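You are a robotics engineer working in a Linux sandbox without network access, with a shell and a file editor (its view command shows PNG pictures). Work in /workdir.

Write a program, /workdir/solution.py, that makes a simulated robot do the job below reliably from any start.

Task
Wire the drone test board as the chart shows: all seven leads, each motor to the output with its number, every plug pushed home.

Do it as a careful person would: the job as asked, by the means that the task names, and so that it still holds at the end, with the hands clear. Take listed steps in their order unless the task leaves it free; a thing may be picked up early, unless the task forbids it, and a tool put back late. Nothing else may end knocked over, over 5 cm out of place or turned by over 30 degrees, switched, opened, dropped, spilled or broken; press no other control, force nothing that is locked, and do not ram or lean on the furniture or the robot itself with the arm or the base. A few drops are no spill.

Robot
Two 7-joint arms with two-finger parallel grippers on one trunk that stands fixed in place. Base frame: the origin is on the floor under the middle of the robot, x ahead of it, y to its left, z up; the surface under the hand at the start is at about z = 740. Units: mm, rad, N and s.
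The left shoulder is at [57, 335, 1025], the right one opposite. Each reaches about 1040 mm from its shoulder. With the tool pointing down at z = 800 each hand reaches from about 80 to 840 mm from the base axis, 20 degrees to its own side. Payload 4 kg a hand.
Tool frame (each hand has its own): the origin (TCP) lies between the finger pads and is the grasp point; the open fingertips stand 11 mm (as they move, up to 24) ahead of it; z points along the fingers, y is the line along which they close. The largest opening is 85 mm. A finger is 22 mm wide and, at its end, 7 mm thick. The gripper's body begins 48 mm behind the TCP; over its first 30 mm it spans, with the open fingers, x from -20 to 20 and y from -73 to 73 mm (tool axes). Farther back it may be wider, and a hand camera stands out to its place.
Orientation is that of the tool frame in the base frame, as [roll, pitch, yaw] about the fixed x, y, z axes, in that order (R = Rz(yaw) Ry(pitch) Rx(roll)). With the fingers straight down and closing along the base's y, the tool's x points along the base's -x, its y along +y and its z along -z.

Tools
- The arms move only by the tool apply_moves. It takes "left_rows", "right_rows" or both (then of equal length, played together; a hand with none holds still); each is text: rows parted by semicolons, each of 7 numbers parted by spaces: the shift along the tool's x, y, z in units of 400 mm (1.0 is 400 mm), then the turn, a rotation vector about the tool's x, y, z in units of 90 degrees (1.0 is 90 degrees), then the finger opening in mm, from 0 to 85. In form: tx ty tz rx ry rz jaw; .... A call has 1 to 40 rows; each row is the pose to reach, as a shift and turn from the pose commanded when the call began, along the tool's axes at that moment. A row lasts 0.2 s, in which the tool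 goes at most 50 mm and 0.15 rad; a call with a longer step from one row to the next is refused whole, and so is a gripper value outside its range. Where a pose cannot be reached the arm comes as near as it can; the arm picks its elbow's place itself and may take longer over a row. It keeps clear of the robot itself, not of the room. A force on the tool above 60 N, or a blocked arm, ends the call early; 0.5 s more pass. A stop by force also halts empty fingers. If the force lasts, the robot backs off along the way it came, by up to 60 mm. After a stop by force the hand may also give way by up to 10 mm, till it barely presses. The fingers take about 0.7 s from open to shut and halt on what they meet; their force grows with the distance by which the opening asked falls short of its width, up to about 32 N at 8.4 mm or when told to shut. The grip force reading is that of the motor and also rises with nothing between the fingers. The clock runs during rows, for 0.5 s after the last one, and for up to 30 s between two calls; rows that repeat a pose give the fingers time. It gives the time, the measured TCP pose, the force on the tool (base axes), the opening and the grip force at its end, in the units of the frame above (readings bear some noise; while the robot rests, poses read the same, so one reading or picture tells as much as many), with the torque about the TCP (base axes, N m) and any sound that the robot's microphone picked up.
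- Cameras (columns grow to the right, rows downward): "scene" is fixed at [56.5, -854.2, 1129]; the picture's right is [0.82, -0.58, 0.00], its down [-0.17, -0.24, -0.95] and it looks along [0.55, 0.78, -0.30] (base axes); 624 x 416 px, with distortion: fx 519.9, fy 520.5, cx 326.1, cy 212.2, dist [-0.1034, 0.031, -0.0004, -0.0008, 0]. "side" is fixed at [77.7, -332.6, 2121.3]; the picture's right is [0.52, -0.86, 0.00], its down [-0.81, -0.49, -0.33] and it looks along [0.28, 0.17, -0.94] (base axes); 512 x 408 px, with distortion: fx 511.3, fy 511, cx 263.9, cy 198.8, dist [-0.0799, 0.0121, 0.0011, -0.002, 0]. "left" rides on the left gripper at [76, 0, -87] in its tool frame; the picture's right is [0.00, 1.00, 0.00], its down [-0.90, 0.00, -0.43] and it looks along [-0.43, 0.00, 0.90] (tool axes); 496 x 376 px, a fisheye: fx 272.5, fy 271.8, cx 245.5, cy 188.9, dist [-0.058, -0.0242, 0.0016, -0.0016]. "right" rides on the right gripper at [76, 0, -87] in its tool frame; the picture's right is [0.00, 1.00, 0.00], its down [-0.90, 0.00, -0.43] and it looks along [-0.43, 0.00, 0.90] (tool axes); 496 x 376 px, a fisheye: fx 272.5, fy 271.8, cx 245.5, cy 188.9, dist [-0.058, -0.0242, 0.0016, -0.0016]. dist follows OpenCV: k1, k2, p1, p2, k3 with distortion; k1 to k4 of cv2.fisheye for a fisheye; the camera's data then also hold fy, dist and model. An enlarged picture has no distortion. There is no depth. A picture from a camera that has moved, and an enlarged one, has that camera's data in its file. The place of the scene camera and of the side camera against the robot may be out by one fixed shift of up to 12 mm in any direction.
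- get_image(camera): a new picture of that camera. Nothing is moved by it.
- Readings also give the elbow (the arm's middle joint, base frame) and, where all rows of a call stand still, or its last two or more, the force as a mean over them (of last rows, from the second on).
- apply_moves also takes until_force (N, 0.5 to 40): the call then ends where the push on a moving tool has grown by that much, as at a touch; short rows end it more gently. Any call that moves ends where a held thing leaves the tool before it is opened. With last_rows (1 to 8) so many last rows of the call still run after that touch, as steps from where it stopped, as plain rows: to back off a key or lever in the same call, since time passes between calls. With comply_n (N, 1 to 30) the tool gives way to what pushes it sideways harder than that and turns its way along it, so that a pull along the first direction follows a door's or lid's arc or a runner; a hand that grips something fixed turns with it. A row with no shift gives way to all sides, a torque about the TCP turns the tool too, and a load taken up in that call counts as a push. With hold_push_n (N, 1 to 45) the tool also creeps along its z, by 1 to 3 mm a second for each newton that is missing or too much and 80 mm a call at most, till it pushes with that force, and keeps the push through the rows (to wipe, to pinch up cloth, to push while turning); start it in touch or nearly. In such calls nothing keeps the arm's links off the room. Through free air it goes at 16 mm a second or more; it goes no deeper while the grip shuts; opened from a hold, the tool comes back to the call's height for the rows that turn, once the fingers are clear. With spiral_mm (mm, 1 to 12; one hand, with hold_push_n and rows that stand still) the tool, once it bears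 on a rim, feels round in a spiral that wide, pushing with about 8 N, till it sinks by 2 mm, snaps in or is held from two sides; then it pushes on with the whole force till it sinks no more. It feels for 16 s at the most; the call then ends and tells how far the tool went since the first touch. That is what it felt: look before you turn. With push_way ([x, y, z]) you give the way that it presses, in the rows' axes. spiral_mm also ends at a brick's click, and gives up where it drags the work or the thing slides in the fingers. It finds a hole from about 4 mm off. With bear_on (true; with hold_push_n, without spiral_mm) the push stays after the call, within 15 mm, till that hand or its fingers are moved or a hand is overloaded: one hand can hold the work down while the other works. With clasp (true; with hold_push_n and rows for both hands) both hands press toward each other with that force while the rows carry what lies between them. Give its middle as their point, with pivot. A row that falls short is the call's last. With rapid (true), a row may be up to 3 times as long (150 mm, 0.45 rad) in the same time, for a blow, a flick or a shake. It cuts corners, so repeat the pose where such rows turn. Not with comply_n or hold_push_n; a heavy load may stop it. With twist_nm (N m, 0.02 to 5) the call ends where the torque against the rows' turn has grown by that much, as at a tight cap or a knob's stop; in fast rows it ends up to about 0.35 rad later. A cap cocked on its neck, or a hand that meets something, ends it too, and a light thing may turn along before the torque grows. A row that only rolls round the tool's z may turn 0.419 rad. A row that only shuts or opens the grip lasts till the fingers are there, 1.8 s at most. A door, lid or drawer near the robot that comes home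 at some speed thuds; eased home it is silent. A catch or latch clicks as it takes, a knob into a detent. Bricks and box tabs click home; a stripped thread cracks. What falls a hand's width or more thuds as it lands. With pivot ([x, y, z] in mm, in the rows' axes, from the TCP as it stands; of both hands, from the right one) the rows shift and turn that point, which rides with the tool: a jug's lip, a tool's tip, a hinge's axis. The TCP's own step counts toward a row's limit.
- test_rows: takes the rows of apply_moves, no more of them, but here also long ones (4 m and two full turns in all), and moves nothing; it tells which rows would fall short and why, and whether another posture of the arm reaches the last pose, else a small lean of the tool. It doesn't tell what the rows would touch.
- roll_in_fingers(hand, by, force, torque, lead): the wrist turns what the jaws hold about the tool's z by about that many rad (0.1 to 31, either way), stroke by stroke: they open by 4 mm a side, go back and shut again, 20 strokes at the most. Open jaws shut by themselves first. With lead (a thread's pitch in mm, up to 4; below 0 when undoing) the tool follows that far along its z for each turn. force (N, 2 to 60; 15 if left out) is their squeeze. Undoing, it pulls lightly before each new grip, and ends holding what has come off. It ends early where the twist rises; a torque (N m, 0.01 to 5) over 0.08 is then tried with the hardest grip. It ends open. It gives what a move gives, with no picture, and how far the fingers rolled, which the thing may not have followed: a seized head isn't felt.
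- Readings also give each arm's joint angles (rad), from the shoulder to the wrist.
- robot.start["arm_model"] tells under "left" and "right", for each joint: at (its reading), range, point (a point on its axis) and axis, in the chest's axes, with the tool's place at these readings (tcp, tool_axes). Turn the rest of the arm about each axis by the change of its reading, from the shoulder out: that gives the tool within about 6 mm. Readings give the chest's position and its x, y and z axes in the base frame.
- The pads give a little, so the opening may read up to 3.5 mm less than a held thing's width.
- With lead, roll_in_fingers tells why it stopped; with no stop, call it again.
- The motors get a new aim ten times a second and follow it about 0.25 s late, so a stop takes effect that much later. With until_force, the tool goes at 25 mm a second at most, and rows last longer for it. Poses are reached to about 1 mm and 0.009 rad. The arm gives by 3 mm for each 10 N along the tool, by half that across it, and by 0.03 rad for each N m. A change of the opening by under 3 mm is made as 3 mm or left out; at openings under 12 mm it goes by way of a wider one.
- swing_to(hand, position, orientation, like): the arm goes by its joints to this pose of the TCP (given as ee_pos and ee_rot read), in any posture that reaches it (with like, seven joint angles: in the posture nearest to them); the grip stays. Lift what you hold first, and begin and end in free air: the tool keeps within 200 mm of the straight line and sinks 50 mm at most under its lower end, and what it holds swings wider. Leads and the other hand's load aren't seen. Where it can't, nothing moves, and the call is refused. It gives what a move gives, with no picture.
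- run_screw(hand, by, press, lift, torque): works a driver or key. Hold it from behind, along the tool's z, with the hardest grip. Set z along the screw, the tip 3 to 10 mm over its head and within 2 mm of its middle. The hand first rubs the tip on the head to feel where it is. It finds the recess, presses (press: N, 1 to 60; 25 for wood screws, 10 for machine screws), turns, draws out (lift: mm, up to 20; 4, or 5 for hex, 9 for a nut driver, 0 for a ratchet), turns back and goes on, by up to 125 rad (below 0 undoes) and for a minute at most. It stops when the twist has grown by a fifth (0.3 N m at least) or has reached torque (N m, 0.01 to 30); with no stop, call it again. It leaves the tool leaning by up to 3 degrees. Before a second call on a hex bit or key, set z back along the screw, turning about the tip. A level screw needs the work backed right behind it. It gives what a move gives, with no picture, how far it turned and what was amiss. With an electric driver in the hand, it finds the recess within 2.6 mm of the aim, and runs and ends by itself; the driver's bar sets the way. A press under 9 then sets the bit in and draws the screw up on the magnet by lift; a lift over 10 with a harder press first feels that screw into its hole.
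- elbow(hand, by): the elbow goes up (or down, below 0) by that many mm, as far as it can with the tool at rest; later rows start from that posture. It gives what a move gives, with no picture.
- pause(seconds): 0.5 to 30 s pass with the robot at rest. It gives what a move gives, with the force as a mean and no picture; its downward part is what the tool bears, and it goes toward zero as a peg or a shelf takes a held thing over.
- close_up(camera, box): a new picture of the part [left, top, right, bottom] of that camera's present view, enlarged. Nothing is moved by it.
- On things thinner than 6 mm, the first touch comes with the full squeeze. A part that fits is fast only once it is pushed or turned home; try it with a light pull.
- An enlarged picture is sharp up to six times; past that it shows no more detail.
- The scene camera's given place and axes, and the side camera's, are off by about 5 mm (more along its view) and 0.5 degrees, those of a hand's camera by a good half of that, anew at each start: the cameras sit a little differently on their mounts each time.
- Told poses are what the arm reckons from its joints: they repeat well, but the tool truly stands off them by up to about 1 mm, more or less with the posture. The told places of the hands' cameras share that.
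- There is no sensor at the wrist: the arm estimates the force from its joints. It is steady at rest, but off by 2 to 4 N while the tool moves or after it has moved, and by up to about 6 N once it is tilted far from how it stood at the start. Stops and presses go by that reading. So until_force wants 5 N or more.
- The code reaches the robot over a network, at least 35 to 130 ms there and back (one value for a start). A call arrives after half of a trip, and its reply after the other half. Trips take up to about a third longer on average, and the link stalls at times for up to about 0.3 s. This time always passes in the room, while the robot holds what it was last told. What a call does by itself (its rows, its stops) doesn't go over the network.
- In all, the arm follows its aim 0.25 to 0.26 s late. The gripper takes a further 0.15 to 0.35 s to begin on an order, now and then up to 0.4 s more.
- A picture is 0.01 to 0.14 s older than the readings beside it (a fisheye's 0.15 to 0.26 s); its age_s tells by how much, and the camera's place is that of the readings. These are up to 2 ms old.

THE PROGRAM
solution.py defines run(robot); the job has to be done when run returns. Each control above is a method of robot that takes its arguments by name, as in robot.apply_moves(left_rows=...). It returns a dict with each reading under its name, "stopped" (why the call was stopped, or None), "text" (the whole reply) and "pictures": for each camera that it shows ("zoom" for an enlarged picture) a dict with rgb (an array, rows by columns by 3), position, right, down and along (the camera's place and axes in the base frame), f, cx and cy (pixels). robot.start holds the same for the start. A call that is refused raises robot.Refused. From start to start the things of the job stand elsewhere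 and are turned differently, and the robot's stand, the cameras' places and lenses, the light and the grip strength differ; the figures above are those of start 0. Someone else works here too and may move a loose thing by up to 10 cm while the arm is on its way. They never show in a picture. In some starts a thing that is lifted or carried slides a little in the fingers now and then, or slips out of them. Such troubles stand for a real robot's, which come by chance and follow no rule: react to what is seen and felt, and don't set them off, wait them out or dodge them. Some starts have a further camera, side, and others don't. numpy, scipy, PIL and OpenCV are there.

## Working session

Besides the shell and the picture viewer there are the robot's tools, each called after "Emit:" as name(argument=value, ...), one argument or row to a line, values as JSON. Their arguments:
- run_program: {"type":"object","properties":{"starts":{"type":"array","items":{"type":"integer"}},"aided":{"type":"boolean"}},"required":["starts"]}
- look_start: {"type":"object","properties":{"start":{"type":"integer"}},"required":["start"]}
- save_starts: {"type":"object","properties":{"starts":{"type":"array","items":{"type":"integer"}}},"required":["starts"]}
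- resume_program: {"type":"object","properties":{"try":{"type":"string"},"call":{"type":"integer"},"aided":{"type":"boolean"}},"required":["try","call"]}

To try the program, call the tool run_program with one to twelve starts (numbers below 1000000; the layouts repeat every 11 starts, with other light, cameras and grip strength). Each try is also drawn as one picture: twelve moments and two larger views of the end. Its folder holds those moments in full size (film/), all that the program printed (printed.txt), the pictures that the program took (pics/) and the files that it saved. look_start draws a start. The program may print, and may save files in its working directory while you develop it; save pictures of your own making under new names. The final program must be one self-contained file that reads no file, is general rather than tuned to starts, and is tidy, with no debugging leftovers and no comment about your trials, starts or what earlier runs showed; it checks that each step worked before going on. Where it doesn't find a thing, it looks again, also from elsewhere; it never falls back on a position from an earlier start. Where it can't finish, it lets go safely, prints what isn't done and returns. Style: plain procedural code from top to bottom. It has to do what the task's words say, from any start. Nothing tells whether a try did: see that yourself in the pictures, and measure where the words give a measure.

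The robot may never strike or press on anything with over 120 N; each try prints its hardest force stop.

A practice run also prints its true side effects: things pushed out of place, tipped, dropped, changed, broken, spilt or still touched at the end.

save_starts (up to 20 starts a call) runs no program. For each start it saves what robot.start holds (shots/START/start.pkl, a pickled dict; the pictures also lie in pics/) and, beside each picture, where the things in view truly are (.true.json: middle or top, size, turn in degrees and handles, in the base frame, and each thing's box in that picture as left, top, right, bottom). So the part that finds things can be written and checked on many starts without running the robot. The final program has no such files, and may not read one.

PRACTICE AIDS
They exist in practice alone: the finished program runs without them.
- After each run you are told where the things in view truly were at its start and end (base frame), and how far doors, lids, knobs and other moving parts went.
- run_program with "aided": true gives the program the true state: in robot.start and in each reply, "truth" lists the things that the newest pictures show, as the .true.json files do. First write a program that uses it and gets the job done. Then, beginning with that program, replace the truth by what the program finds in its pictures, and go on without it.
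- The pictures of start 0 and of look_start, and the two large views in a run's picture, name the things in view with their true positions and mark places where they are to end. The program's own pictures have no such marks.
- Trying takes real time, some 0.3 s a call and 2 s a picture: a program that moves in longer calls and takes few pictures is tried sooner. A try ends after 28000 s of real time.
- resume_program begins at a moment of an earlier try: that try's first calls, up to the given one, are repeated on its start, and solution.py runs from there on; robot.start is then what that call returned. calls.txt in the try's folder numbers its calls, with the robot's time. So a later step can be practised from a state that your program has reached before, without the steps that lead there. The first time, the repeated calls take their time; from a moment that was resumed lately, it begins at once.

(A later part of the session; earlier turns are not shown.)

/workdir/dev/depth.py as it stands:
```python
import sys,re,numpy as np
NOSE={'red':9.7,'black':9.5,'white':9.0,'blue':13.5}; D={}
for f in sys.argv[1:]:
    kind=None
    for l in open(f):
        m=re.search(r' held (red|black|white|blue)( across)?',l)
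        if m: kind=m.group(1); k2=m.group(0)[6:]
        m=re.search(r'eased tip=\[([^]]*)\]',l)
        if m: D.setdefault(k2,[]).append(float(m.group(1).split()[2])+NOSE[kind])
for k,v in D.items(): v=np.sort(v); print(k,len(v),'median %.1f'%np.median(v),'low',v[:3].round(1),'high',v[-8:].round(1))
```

```bash
cd /workdir; grep -h "^real" runs/037_*/log.txt; grep TROUBLE runs/037_*/log.txt | cut -c1-220; python3 dev/depth.py runs/037_*/log.txt | tail -30; for s in 121 122 123 124 125 126; do echo $s; grep inspect runs/037_start$s/log.txt | sed 's/.*name=//' | awk -F' share=' '{a[$1]=a[$1]" "$2} END{for(k in a) printf "%s:%s; ", k, a[k]; print ""}'; done; cat runs/037_start121/printed.txt
```

```text
real 1511 s
real 1420 s
real 1451 s
real 1573 s
real 1512 s
real 1378 s
runs/037_start121/log.txt:t=273.5 c=147 TROUBLE stopped in row 5 (right hand): the held thing left the tool; the commanded pose is now the measured one grip={'left': 'good', 'right': 'good'} stuck=0
runs/037_start123/log.txt:t=548.5 c=301 TROUBLE stopped in row 10 (right hand): the held thing left the tool; the commanded pose is now the measured one grip={'left': 'good', 'right': 'good'} stuck=0
runs/037_start123/log.txt:t=744.0 c=410 TROUBLE stopped in row 1 (left hand): the held thing left the tool; the commanded pose is now the measured one grip={'left': 'good', 'right': 'good'} stuck=0
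runs/037_start124/log.txt:t=283.1 c=147 TROUBLE stopped in row 12 (left hand): the held thing left the tool; the commanded pose is now the measured one grip={'left': 'good', 'right': 'good'} stuck=0
runs/037_start124/log.txt:t=475.0 c=250 TROUBLE stopped in row 10 (right hand): the held thing left the tool; the commanded pose is now the measured one grip={'left': 'good', 'right': 'good'} stuck=0
runs/037_start124/log.txt:t=746.6 c=410 TROUBLE stopped in row 10 (left hand): the held thing left the tool; the commanded pose is now the measured one grip={'left': 'good', 'right': 'flat'} stuck=0
runs/037_start125/log.txt:t=546.8 c=304 TROUBLE stopped in row 13 (left hand): the held thing left the tool; the commanded pose is now the measured one grip={'left': 'good', 'right': 'good'} stuck=0
runs/037_start125/log.txt:t=1037.0 c=571 TROUBLE stopped in row 5 (left hand): the held thing left the tool; the commanded pose is now the measured one grip={'left': 'good', 'right': 'good'} stuck=0
red 48 median -0.2 low [-1.8 -0.8 -0.8] high [0.  0.  0.  0.2 0.2 0.4 0.6 1.8]
black 12 median -0.9 low [-1.4 -1.3 -1.2] high [-1.  -1.  -0.8 -0.5 -0.5 -0.4 -0.3 -0.3]
white 6 median -0.4 low [-1.2 -0.5 -0.5] high [-1.2 -0.5 -0.5 -0.3  0.1  0.4]
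white across 6 median 0.3 low [0.1 0.2 0.3] high [0.1 0.2 0.3 0.4 0.6 0.7]
blue 8 median -0.0 low [-4.6 -1.4 -0.1] high [-4.6 -1.4 -0.1 -0.1  0.   0.3  5.1  6.8]
blue across 6 median 0.3 low [-0.2  0.1  0.2] high [-0.2  0.1  0.2  0.3  0.4  0.5]
121
hub 12 V: 0.67 0.35 0.83 0.68 0.18 0.73; MOTOR 2: 0.78 0.64 0.9; MOTOR 3: 0.54 0.67 0.73; USB: 0.7 0.2 0.77; MOTOR 4: 0.6 0.32 0.76; OUT 1: 0.47 0.28 0.74; SCANNER: 0.67 0.55 0.54; OUT 2: 0.76 0.66 0.66; LAN: 0.71 0.64 0.94; OUT 3: 0.59 0.82 0.8; OUT 4: 0.7 0.21 0.93; computer 12 V: 0.63 0.63 0.87 0.69 0.27 0.75; CAMERA: 0.71 0.12 0.87; MOTOR 1: 0.47 0.57 0.67; 
122
hub 12 V: 0.58 0.44 0.75 0.69 0.64 0.82; MOTOR 2: 0.75 0.8 0.78; MOTOR 3: 0.74 0.86 0.62; OUT 1: 0.61 0.88 0.8; USB: 0.71 0.45 0.78; MOTOR 4: 0.71 0.84 0.85; SCANNER: 0.77 0.68 0.55; OUT 2: 0.75 0.7 0.8; LAN: 0.72 0.69 0.92; OUT 3: 0.47 0.82 0.69; OUT 4: 0.8 0.62 0.83; computer 12 V: 0.61 0.69 0.84 0.77 0.58 0.9; CAMERA: 0.8 0.86 0.74; MOTOR 1: 0.66 0.83 0.88; 
123
MOTOR 2: 0.76 0.59 0.81; hub 12 V: 0.59 0.7 0.74 0.68 0.66 0.85; MOTOR 3: 0.51 0.89 0.69; MOTOR 4: 0.69 0.76 0.61; OUT 1: 0.63 0.89 0.6; USB: 0.72 0.76 0.79; SCANNER: 0.61 0.67 0.69; LAN: 0.71 0.7 0.91; OUT 2: 0.73 0.49 0.55; OUT 3: 0.6 0.85 0.92; OUT 4: 0.78 0.71 0.81; computer 12 V: 0.74 0.73 0.83 0.78 0.73 0.9; CAMERA: 0.8 0.68 0.63; MOTOR 1: 0.71 0.83 0.69; 
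124
MOTOR 2: 0.72 0.34 0.25; hub 12 V: 0.59 0.2 0.76 0.63 0.62 0.71; MOTOR 3: 0.35 0.36 0.67; USB: 0.61 0.48 0.74; MOTOR 4: 0.66 0.72 0.76; OUT 1: 0.62 0.84 0.79; SCANNER: 0.74 0.32 0.65; LAN: 0.63 0.54 0.93; OUT 2: 0.7 0.26 0.78; OUT 3: 0.28 0.52 0.8; OUT 4: 0.77 0.71 0.87; computer 12 V: 0.29 0.44 0.86 0.71 0.37 0.76; CAMERA: 0.8 0.38 0.87; MOTOR 1: 0.54 0.75 0.82; 
125
MOTOR 2: 0.74 0.67 0.72; hub 12 V: 0.77 0.61 0.78 0.69 0.64 0.7; MOTOR 3: 0.61 0.56 0.75; USB: 0.7 0.78 0.82; OUT 1: 0.59 0.7 0.77; MOTOR 4: 0.67 0.68 0.77; SCANNER: 0.78 0.71 0.46; OUT 2: 0.61 0.72 0.74; LAN: 0.75 0.61 0.91; OUT 3: 0.61 0.76 0.58; OUT 4: 0.72 0.62 0.9; computer 12 V: 0.75 0.67 0.87 0.68 0.77 0.71; CAMERA: 0.65 0.87 0.76; MOTOR 1: 0.63 0.77 0.85; 
126
MOTOR 2: 0.75 0.76 0.84; hub 12 V: 0.62 0.67 0.8 0.72 0.15 0.73; MOTOR 3: 0.74 0.84 0.73; USB: 0.67 0.32 0.77; MOTOR 4: 0.6 0.32 0.72; OUT 1: 0.62 0.34 0.75; SCANNER: 0.69 0.78 0.54; LAN: 0.65 0.57 0.94; OUT 2: 0.76 0.86 0.92; OUT 3: 0.47 0.86 0.75; OUT 4: 0.77 0.2 0.82; computer 12 V: 0.64 0.62 0.8 0.72 0.17 0.77; CAMERA: 0.78 0.37 0.88; MOTOR 1: 0.5 0.3 0.69; 
OUT 3 to MOTOR 3: stopped in row 5 (right hand): the held thing left the tool
All seven leads are plugged in.
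```

View /workdir/runs/037_start124/film.png

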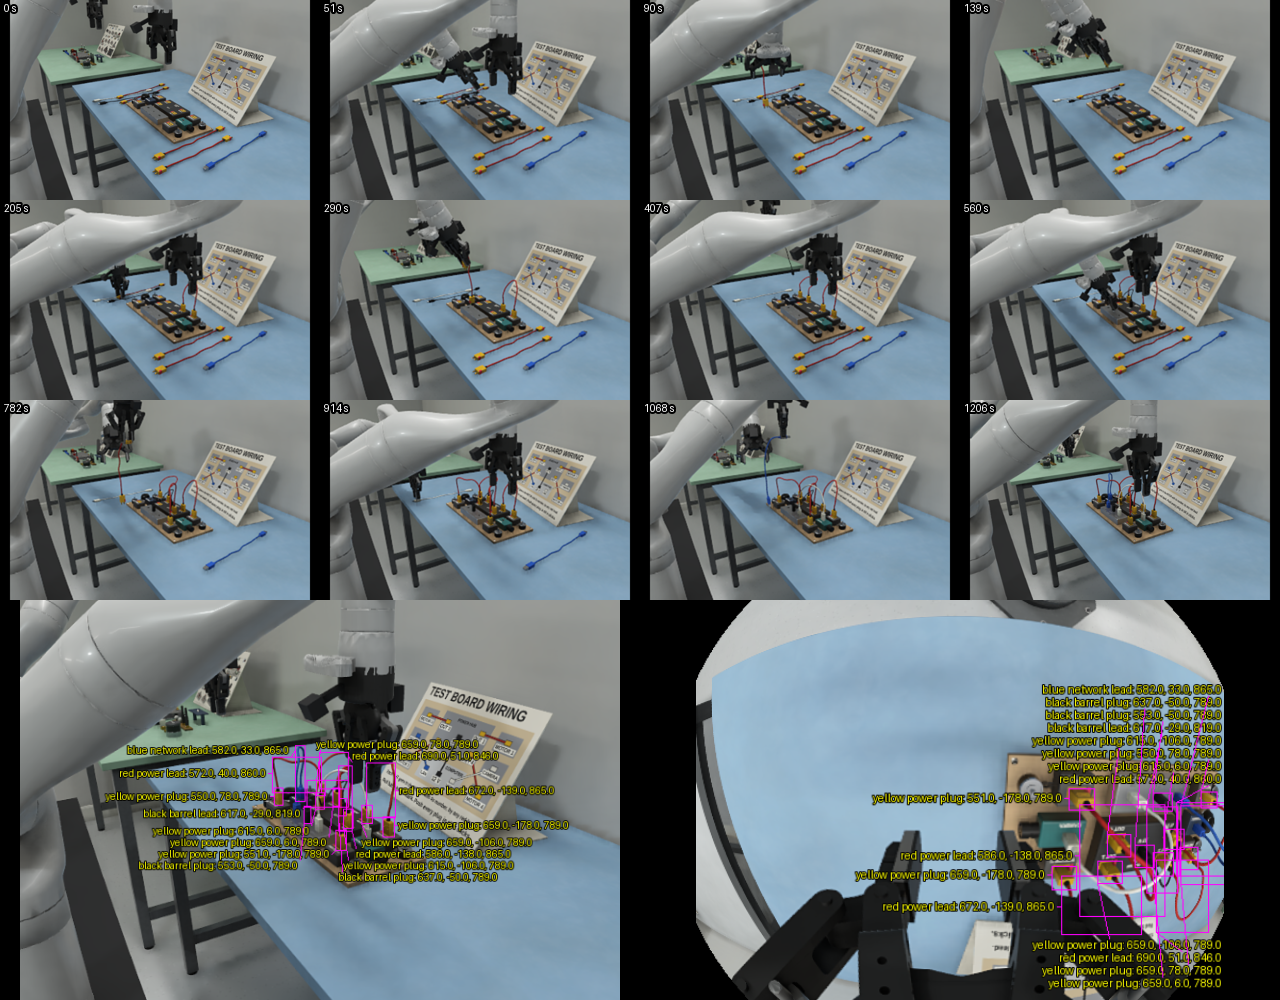

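```bash
cd /workdir; cat dev/depth.py; for s in 121 122 123 124 125 126; do echo $s $(grep -c "eased" runs/037_start$s/log.txt) $(grep -c "spiral " runs/037_start$s/log.txt); done
```

```text
import sys,re,numpy as np
NOSE={'red':9.7,'black':9.5,'white':9.0,'blue':13.5}; D={}
for f in sys.argv[1:]:
    kind=None
    for l in open(f):
        m=re.search(r' held (red|black|white|blue)( across)?',l)
        if m: kind=m.group(1); k2=m.group(0)[6:]
        m=re.search(r'eased tip=\[([^]]*)\]',l)
        if m: D.setdefault(k2,[]).append(float(m.group(1).split()[2])+NOSE[kind])
for k,v in D.items(): v=np.sort(v); print(k,len(v),'median %.1f'%np.median(v),'low',v[:3].round(1),'high',v[-8:].round(1))
121 16 4
122 14 5
123 14 2
124 14 5
125 14 2
126 14 6
```

```bash
cd /workdir; grep -n "seated\|eased" runs/037_start121/log.txt | tail -8; awk '/seated CAMERA|seated USB/{n++} n>=2' runs/037_start121/log.txt | awk '/ socket /{p=1} p' | head -120 | cut -c1-230
```

```text
630:t=938.8 c=517 eased tip=[ 0.9  -0.88 -8.6 ] force=[0.4 0.9 1.5] grip=37.6
634:t=945.1 c=520 seated CAMERA 
709:t=1060.8 c=586 eased tip=[ 0.49  0.13 -8.41] force=[ 0.  -0.7 -0.1] grip=37.9
730:t=1072.1 c=597 eased tip=[ 0.3  0.3 -6.7] force=[-1.7  1.3  1.7] grip=37.6
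746:t=1080.5 c=605 eased tip=[  0.93   0.37 -13.22] force=[0.3 1.  0.7] grip=38.1
750:t=1086.0 c=608 seated LAN 
771:t=1100.6 c=618 eased tip=[  0.61  -2.27 -13.06] force=[-0.8 -1.5  1.3] grip=38.3
775:t=1107.0 c=621 seated SCANNER 
n140 t=1050.7 c=577 socket LAN share=1.0 off=[0.21 0.49 0.43]
  c578 t=1052.9 apply  r [551.7  -2.9 822. ] q=[ 1.7 -1.3 -1.5 -1.8] sw=77 F=[1.9, 1.4, -1.4] w=15.2
t=1052.9 c=578 above tip=[-0.71  0.    2.25]
  c579 t=1053.9 apply  r [552.9  -2.6 815.9] q=[ 1.7 -1.3 -1.5 -1.8] sw=77 F=[4.7, 0.9, 5.4] w=14.7
t=1053.9 c=579 push tip=[ 0.88  0.21 -3.83] force=[ 2.8 -0.5  6.8] tilt=[-0.2  -0.34 -0.06]
  c580 t=1054.9 apply  r [552.6  -2.4 813.1] q=[ 1.7 -1.3 -1.5 -1.8] sw=76 F=[-0.4, -0.7, 8.1] w=14.7
t=1054.9 c=580 push tip=[ 0.58  0.22 -6.63] force=[-2.3 -2.1  9.5] tilt=[-0.1   0.17  0.22]
  c581 t=1055.9 apply  r [552.5  -2.6 813. ] q=[ 1.7 -1.3 -1.5 -1.8] sw=77 F=[0.6, -0.9, 15.4] w=14.7
t=1055.9 c=581 push tip=[ 0.57  0.18 -6.73] force=[-1.3 -2.3 16.8] tilt=[0.16 0.17 0.23]
  c582 t=1056.9 apply  r [552.4  -2.5 812.8] q=[ 1.7 -1.3 -1.5 -1.8] sw=77 F=[-1.1, -2.0, 21.6] w=14.7
t=1056.9 c=582 push tip=[ 0.56  0.2  -6.92] force=[-3.  -3.4 23. ] tilt=[-0.04  0.29  0.13]
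  c583 t=1057.8 apply  r [552.1  -2.6 812.5] q=[ 1.7 -1.3 -1.5 -1.8] sw=77 F=[-2.0, -1.6, 27.0] w=14.7
t=1057.8 c=583 push tip=[ 0.48  0.3  -7.21] force=[-3.9 -3.  28.4] tilt=[0.06 0.4  0.18]
  c584 t=1058.8 apply  r [552.3  -2.7 812.3] q=[ 1.7 -1.3 -1.5 -1.8] sw=77 F=[-2.2, -1.8, 32.9] w=14.7
t=1058.8 c=584 push tip=[ 0.51  0.37 -7.42] force=[-4.1 -3.2 34.3] tilt=[-0.2   0.69 -0.06]
  c585 t=1059.8 apply  r [552.5  -2.6 811.4] q=[ 1.7 -1.3 -1.5 -1.8] sw=77 F=[-3.8, -3.9, 38.8] w=14.7
t=1059.8 c=585 push tip=[ 0.48  0.19 -8.33] force=[-5.7 -5.3 40.2] tilt=[-0.4   0.46 -0.28]
  c586 t=1060.8 apply  r [552.2  -2.5 811.3] q=[ 1.7 -1.3 -1.5 -1.8] sw=77 F=[1.9, 0.7, -1.5] w=14.7
t=1060.8 c=586 eased tip=[ 0.49  0.13 -8.41] force=[ 0.  -0.7 -0.1] grip=37.9
  c587 t=1062.3 apply  r [552.   -3.  831.2] q=[ 1.7 -1.4 -1.5 -1.8] sw=77 F=[-0.9, 0.2, -2.3] w=14.7
n141 t=1062.3 c=588 held blue at [554.2  -2.1 813.9] axis [ 0.01  0.   -1.  ] yaw 0 share=0.89 moved=[-0.3  0.   0.  -0.1 -1.1  0. ] grip=[ 1.9 -0.3  0.2  0.2 -6.1 -0.1]
n142 t=1062.3 c=588 socket LAN share=1.0 off=[0.24 0.54 0.4 ]
  c589 t=1064.3 apply  r [554.9  -3.1 820.9] q=[ 1.6 -1.4 -1.5 -1.7] sw=78 F=[2.0, -0.8, -1.9] w=14.7
t=1064.3 c=589 above tip=[-0.21 -0.38  1.  ]
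  c590 t=1065.2 apply  r [556.   -2.5 816.7] q=[ 1.6 -1.4 -1.5 -1.7] sw=79 F=[2.9, -1.2, 5.0] w=14.7
t=1065.2 c=590 push tip=[ 0.58  0.38 -3.19] force=[ 0.9 -0.4  6.9] tilt=[0.07 0.53 0.24]
  c591 t=1066.2 apply  r [555.7  -2.6 815.9] q=[ 1.6 -1.4 -1.5 -1.7] sw=79 F=[-0.9, -2.9, 11.8] w=14.7
t=1066.2 c=591 push tip=[ 0.19  0.2  -3.99] force=[-2.9 -2.1 13.7] tilt=[-0.15  0.13  0.15]
  c592 t=1067.2 apply  r [555.2  -2.7 813.9] q=[ 1.6 -1.4 -1.5 -1.7] sw=79 F=[-1.2, -1.2, 16.0] w=14.7
t=1067.2 c=592 push tip=[ 0.09  0.09 -6.  ] force=[-3.2 -0.4 17.9] tilt=[-0.04  0.02  0.08]
  c593 t=1068.2 apply  r [555.5  -2.6 813.7] q=[ 1.6 -1.4 -1.5 -1.7] sw=79 F=[-1.6, -2.4, 22.8] w=14.7
t=1068.2 c=593 push tip=[-0.01  0.11 -6.19] force=[-3.6 -1.6 24.7] tilt=[-0.04  0.53 -0.22]
  c594 t=1069.1 apply  r [555.2  -2.6 813.6] q=[ 1.6 -1.4 -1.5 -1.7] sw=79 F=[-1.2, -3.5, 28.4] w=14.7
t=1069.1 c=594 push tip=[ 0.    0.11 -6.3 ] force=[-3.2 -2.7 30.3] tilt=[ 0.07  0.02 -0.05]
  c595 t=1070.1 apply  r [555.1  -2.7 813.4] q=[ 1.6 -1.4 -1.5 -1.7] sw=78 F=[-3.1, -3.2, 36.1] w=14.7
t=1070.1 c=595 push tip=[ 0.08  0.17 -6.5 ] force=[-5.1 -2.4 38. ] tilt=[0.07 0.42 0.01]
  c596 t=1071.1 apply  r [555.5  -2.6 813.2] q=[ 1.6 -1.4 -1.5 -1.7] sw=79 F=[-4.6, -4.5, 41.9] w=14.7
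t=1071.1 c=596 push tip=[ 0.3  0.4 -6.7] force=[-6.6 -3.7 43.8] tilt=[-0.14  0.65 -0.08]
  c597 t=1072.1 apply  r [555.5  -2.7 813.2] q=[ 1.6 -1.4 -1.5 -1.7] sw=79 F=[0.3, 0.5, -0.2] w=14.7
t=1072.1 c=597 eased tip=[ 0.3  0.3 -6.7] force=[-1.7  1.3  1.7] grip=37.6
  c598 t=1073.6 apply  r [552.1  -2.8 832.4] q=[ 1.7 -1.4 -1.5 -1.7] sw=77 F=[1.1, 0.1, -0.2] w=14.7
n143 t=1073.6 c=599 held blue at [554.3  -2.2 815.3] axis [ 0.  0. -1.] yaw 1 share=0.85 moved=[-0.1  0.1 -0.2  0.1 -0.5 -0. ] grip=[ 1.9 -0.2  0.   0.3 -6.6 -0.1]
n144 t=1073.6 c=599 socket LAN share=1.0 off=[0.31 0.17 0.45]
  c600 t=1075.6 apply  r [550.3  -2.9 820.6] q=[ 1.7 -1.3 -1.5 -1.8] sw=76 F=[2.0, 0.1, -1.5] w=14.7
t=1075.6 c=600 above tip=[ 0.83 -0.25  1.05]
  c601 t=1076.5 apply  r [550.3  -2.5 815.2] q=[ 1.7 -1.3 -1.5 -1.8] sw=76 F=[0.8, 0.1, 4.4] w=14.7
t=1076.5 c=601 push tip=[ 1.    0.2  -4.33] force=[-1.2  0.   5.9] tilt=[ 0.26 -0.07 -0.01]
  c602 t=1077.5 apply  r [550.   -2.9 812.3] q=[ 1.7 -1.3 -1.5 -1.9] sw=76 F=[2.3, 0.7, 7.0] w=14.7
t=1077.5 c=602 push tip=[ 0.79  0.1  -7.22] force=[0.3 0.6 8.5] tilt=[ 0.2   0.16 -0.1 ]
  c603 t=1078.5 apply  r [550.2  -2.4 811.1] q=[ 1.7 -1.3 -1.5 -1.8] sw=76 F=[-0.4, -1.4, 12.8] w=14.7
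t=1078.5 c=603 push tip=[ 0.9   0.21 -8.43] force=[-2.4 -1.5 14.3] tilt=[-0.25  0.27  0.4 ]
  c604 t=1079.5 apply  r [550.1  -2.6 806.3] q=[ 1.8 -1.3 -1.5 -1.9] sw=76 F=[0.6, -0.5, 12.4] w=14.7
     >> heard: snap
t=1079.5 c=604 push tip=[  0.93   0.36 -13.22] force=[-1.4 -0.6 13.9] tilt=[0.31 0.16 0.03]
  c605 t=1080.5 apply  r [550.1  -2.6 806.3] q=[ 1.8 -1.3 -1.5 -1.9] sw=76 F=[2.3, 1.1, -0.8] w=14.7
t=1080.5 c=605 eased tip=[  0.93   0.37 -13.22] force=[0.3 1.  0.7] grip=38.1
  c606 t=1081.8 apply  r [550.1  -2.5 806.3] q=[ 1.7 -1.3 -1.5 -1.9] sw=76 F=[2.3, 1.0, -1.2] w=28.8
  c607 t=1083.6 apply  r [485.2  -3.8 969.6] q=[ 1.7 -1.6 -1.7 -1.8] sw=75 F=[0.2, 0.8, -4.0] w=28.8
  c608 t=1086.0 apply  r [ 503.8 -311.2  965.6] q=[ 1.6 -2.  -1.7 -1. ] sw=82 F=[1.1, 0.0, -1.7] w=28.8
t=1086.0 c=608 seated LAN 
  c609 t=1087.7 apply  l [606.9  85.6 909.2] q=[ 1.3 -2.1 -1.3  0.6] sw=84 F=[-4.1, 2.2, -5.2] w=12.0
  c610 t=1089.9 apply  l [606.9  86.5 830.7] q=[ 1.4 -2.  -1.2  0.6] sw=84 F=[-5.7, 0.2, -3.8] w=12.0
n145 t=1089.9 c=611 held blue across at [608.3  80.1 813.7] axis [-0.01 -0.01 -1.  ] yaw -90 share=0.87 moved=[-0.2  0.   0.2  0.4 -0.6 -0. ] grip=[-1.5  1.6  0.5 -0.3 -4.3  0. ]
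n146 t=1089.9 c=611 socket SCANNER share=0.4 off=[-0.53  0.23 -0.27]
  c612 t=1091.6 apply  l [606.4  85.5 821.2] q=[ 1.4 -2.  -1.1  0.6] sw=83 F=[-4.3, 0.5, -4.5] w=12.0
t=1091.6 c=612 above tip=[-0.11 -0.26  1.92]
  c613 t=1092.6 apply  l [607.   85.4 818.9] q=[ 1.4 -2.  -1.1  0.6] sw=83 F=[-6.2, 3.2, 8.9] w=12.0
t=1092.6 c=613 push tip=[ 0.4  -0.32 -0.38] force=[-1.9  2.7 13.4] tilt=[ 0.05  0.13 -0.28]
  c614 t=1096.7 apply {'hold_push_n': 12, 'spiral_mm': 4} l [606.9  84.  811. ] q=[ 1.4 -2.  -1.1  0.6] sw=83 F=[-3.6, 0.4, -5.2] w=12.0
     >> the left tool went since the first touch: [-0.2, -1.2, -7.9]
     >> stopped in row 3 (left hand): it sank and bears again, or is held from two sides; the commanded pose is now the measured one
t=1096.7 c=614 spiral tip=[ 0.47 -2.57 -8.15] force=[ 0.7 -0.1 -0.7]
  c615 t=1097.7 apply  l [607.1  83.9 811. ] q=[ 1.4 -2.  -1.1  0.6] sw=83 F=[-6.1, 1.5, 1.4] w=12.0
t=1097.7 c=615 push tip=[ 0.46 -2.5  -8.19] force=[-1.8  1.   5.9] tilt=[1.08 0.28 0.1 ]
  c616 t=1098.7 apply  l [607.   83.6 810.7] q=[ 1.4 -2.  -1.1  0.6] sw=83 F=[-6.7, 5.0, 7.7] w=12.0
t=1098.7 c=616 push tip=[ 0.44 -2.49 -8.53] force=[-2.4  4.5 12.2] tilt=[0.85 0.03 0.17]
  c617 t=1099.7 apply  l [607.   83.6 806.2] q=[ 1.4 -2.  -1.1  0.6] sw=83 F=[-6.0, 0.8, 8.7] w=12.0
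     >> heard: snap
t=1099.7 c=617 push tip=[  0.65  -2.26 -13.06] force=[-1.7  0.3 13.2] tilt=[0.45 0.13 0.18]
  c618 t=1100.6 apply  l [607.1  83.6 806.2] q=[ 1.4 -2.  -1.1  0.6] sw=83 F=[-5.1, -1.0, -3.2] w=12.0
t=1100.6 c=618 eased tip=[  0.61  -2.27 -13.06] force=[-0.8 -1.5  1.3] grip=38.3
  c619 t=1101.8 apply  l [607.4  83.8 806.1] q=[ 1.4 -2.  -1.1  0.6] sw=83 F=[-3.9, -0.6, -3.8] w=25.6
  c620 t=1103.6 apply  l [607.  145.1 972. ] q=[ 1.3 -2.2 -1.4  0.7] sw=85 F=[-3.2, -1.1, -6.5] w=25.6
  c621 t=1107.0 apply  l [504.8 310.1 963.3] q=[ 1.6 -2.4 -1.4 -0.7] sw=48 F=[-3.1, 0.0, -7.0] w=25.6
t=1107.0 c=621 seated SCANNER 
  c622 t=1109.9 apply  l [468.   10.6 978.7] q=[ 1.8 -2.  -1.1 -1.7] sw=31 F=[-2.9, 1.3, -5.8] w=25.6
n147 t=1109.9 c=623 inspect blue across at [608.   79.2 789.4] axis [-0.02  0.01 -1.  ] yaw -91 name=SCANNER share=0.67
n148 t=1109.9 c=624 inspect blue at [554.6  -2.3 789.2] axis [-0.02 -0.   -1.  ] yaw -1 name=LAN share=0.71
n149 t=1109.9 c=625 inspect red at [551.6  79.2 789.5] axis [-0.04 -0.01 -1.  ] yaw -0 name=MOTOR 2 share=0.78
n150 t=1109.9 c=626 inspect red at [615.6   7.8 789.4] axis [-0.03  0.01 -1.  ] yaw 0 name=OUT 2 share=0.76
n151 t=1109.9 c=627 inspect black at [554.3 -48.5 788.8] axis [-0.04  0.01 -1.  ] yaw -1 name=computer 12 V share=0.63
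n152 t=1109.9 c=628 inspect red at [660.9  79.6 788.2] axis [-0.05 -0.02 -1.  ] yaw 1 name=MOTOR 3 share=0.54
n153 t=1109.9 c=629 inspect red at [660.3   7.9 789.2] axis [-0.01  0.01 -1.  ] yaw 1 name=OUT 3 share=0.59
n154 t=1109.9 c=630 inspect black at [638.1 -48.2 788.7] axis [-0.04  0.01 -1.  ] yaw 0 name=hub 12 V share=0.67
  c631 t=1114.9 apply  l [ 605.2   91.5 1011. ] q=[ 1.  -2.2 -1.6  0.6] sw=76 F=[-3.6, 0.6, -3.8] w=25.6
n155 t=1114.9 c=632 inspect blue across at [608.3  79.2 788.9] axis [ 0.    0.01 -1.  ] yaw -91 name=SCANNER share=0.55
n156 t=1114.9 c=633 inspect blue at [555.   -2.6 789.3] axis [ 0.02  0.07 -1.  ] yaw -0 name=LAN share=0.64
n157 t=1114.9 c=634 inspect red at [552.9  79.  789. ] axis [ 0.04  0.08 -1.  ] yaw 0 name=MOTOR 2 share=0.64
n158 t=1114.9 c=635 inspect red at [616.3   7.  789.5] axis [ 0.01  0.04 -1.  ] yaw -1 name=OUT 2 share=0.66
n159 t=1114.9 c=636 inspect black at [554.7 -48.6 788.8] axis [ 0.01  0.03 -1.  ] yaw -0 name=computer 12 V share=0.63
n160 t=1114.9 c=637 inspect red at [660.2  78.9 789.1] axis [-0.01  0.07 -1.  ] yaw 0 name=MOTOR 3 share=0.67
n161 t=1114.9 c=638 inspect red at [660.2   6.7 789. ] axis [-0.    0.02 -1.  ] yaw 0 name=OUT 3 share=0.82
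n162 t=1114.9 c=639 inspect black at [638.3 -48.9 788.9] axis [-0.01  0.01 -1.  ] yaw 0 name=hub 12 V share=0.35
  c640 t=1119.7 apply  l [ 586.5   11.3 1023.3] q=[ 0.7 -2.3 -1.8 -0.9] sw=55 F=[-3.0, 0.2, -3.9] w=25.6
n163 t=1119.7 c=641 inspect blue across at [607.8  79.1 789.1] axis [ 0.03  0.02 -1.  ] yaw -90 name=SCANNER share=0.54
n164 t=1119.7 c=642 inspect blue at [553.7  -2.6 789.1] axis [-0.02  0.   -1.  ] yaw 0 name=LAN share=0.94
n165 t=1119.7 c=643 inspect red at [551.5  79.1 788.3] axis [-0.   -0.01 -1.  ] yaw -0 name=MOTOR 2 share=0.9
n166 t=1119.7 c=644 inspect red at [615.6   7.5 788.7] axis [-0.01  0.01 -1.  ] yaw 0 name=OUT 2 share=0.66
n167 t=1119.7 c=645 inspect black at [553.6 -48.8 788.5] axis [ 0.    0.01 -1.  ] yaw -0 name=computer 12 V share=0.87
n168 t=1119.7 c=646 inspect red at [659.7  79.5 788.3] axis [-0.02 -0.01 -1.  ] yaw -0 name=MOTOR 3 share=0.73
n169 t=1119.7 c=647 inspect red at [659.5   7.7 788.8] axis [-0.02  0.01 -1.  ] yaw 0 name=OUT 3 share=0.8
n170 t=1119.7 c=648 inspect black at [637.8 -48.7 788.4] axis [ 0. -0. -1.] yaw 0 name=hub 12 V share=0.83
  c649 t=1121.7 apply  l [ 586.5   11.3 1023.5] q=[ 0.7 -2.3 -1.8 -0.9] sw=55 F=[-3.0, 0.1, -3.9] w=34.7
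  c650 t=1123.1 apply  l [ 582.4   14.  1083.5] q=[ 0.5 -2.3 -1.9 -0.8] sw=57 F=[-2.9, 0.5, -3.9] w=34.7
  c651 t=1125.6 apply  l [503.9 309.7 964.1] q=[ 1.6 -2.4 -1.4 -0.8] sw=52 F=[-3.3, -0.7, -4.4] w=34.7
  c652 t=1128.2 apply  r [ 467.1 -109.7  977.8] q=[ 2.  -1.7 -1.4 -1.8] sw=59 F=[1.6, 0.4, -2.1] w=28.8
n171 t=1128.2 c=653 inspect red at [ 659.7 -175.4  788.2] axis [-0.04  0.01 -1.  ] yaw 0 name=MOTOR 1 share=0.47
n172 t=1128.2 c=654 inspect red at [ 661.3 -103.2  788.5] axis [ 0.04 -0.   -1.  ] yaw 0 name=OUT 1 share=0.47
n173 t=1128.2 c=655 inspect black at [554.1 -47.1 788.8] axis [-0. -0. -1.] yaw 0 name=computer 12 V share=0.69
n174 t=1128.2 c=656 inspect red at [ 551.4 -175.1  788.8] axis [-0.04  0.02 -1.  ] yaw 1 name=MOTOR 4 share=0.6
```

```bash
cd /workdir; cat > dev/press.py <<'E'
import sys,re,numpy as np
D={}
for f in sys.argv[1:]:
    cur=None
    for l in open(f):
        m=re.search(r' socket (.*?) share',l)
        if m: name=m.group(1); cur=[]; 
        m=re.search(r' push tip=\[([^]]*)\] force=\[([^]]*)\]',l)
        if m and cur is not None: cur.append((float(m.group(1).split()[2]),float(m.group(2).split()[2])))
        if ' eased ' in l and cur: D.setdefault(name,[]).append((max(c[1] for c in cur),f.split('/')[1])); cur=None
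for k,v in D.items():
    v.sort(); print(k,len(v),'median %.0f'%v[len(v)//2][0],[(round(a),b[:3]+b[9:]) for a,b in v[-4:]])
E
python3 dev/press.py runs/029_*/log.txt runs/036_*11[1-9]/log.txt runs/036_*120/log.txt runs/037_*/log.txt
```

```text
OUT 1 26 median 24 [(26, '036115'), (26, '037121'), (26, '036111'), (30, '0295')]
MOTOR 1 28 median 22 [(40, '036120'), (40, '036120'), (41, '036120'), (43, '036120')]
OUT 3 25 median 22 [(25, '0292'), (26, '0294'), (27, '0298'), (30, '02910')]
MOTOR 3 24 median 22 [(25, '0296'), (25, '037126'), (25, '02910'), (28, '0298')]
hub 12 V 24 median 14 [(16, '036116'), (16, '036117'), (17, '037124'), (18, '0295')]
computer 12 V 24 median 14 [(15, '036112'), (16, '036118'), (17, '037122'), (18, '037125')]
OUT 4 24 median 24 [(25, '036114'), (26, '036111'), (26, '036117'), (30, '037121')]
MOTOR 4 24 median 22 [(23, '0295'), (24, '036117'), (26, '036118'), (26, '0298')]
OUT 2 24 median 23 [(24, '036113'), (24, '0299'), (25, '037126'), (26, '036115')]
MOTOR 2 24 median 22 [(25, '0299'), (26, '0294'), (26, '037125'), (28, '02910')]
USB 28 median 17 [(20, '037125'), (42, '036116'), (42, '036116'), (44, '036116')]
CAMERA 26 median 15 [(16, '036119'), (17, '0299'), (17, '037124'), (17, '036114')]
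LAN 26 median 15 [(35, '037125'), (36, '037123'), (40, '037121'), (44, '037121')]
SCANNER 25 median 14 [(18, '036115'), (27, '036116'), (30, '0295'), (41, '0298')]
```

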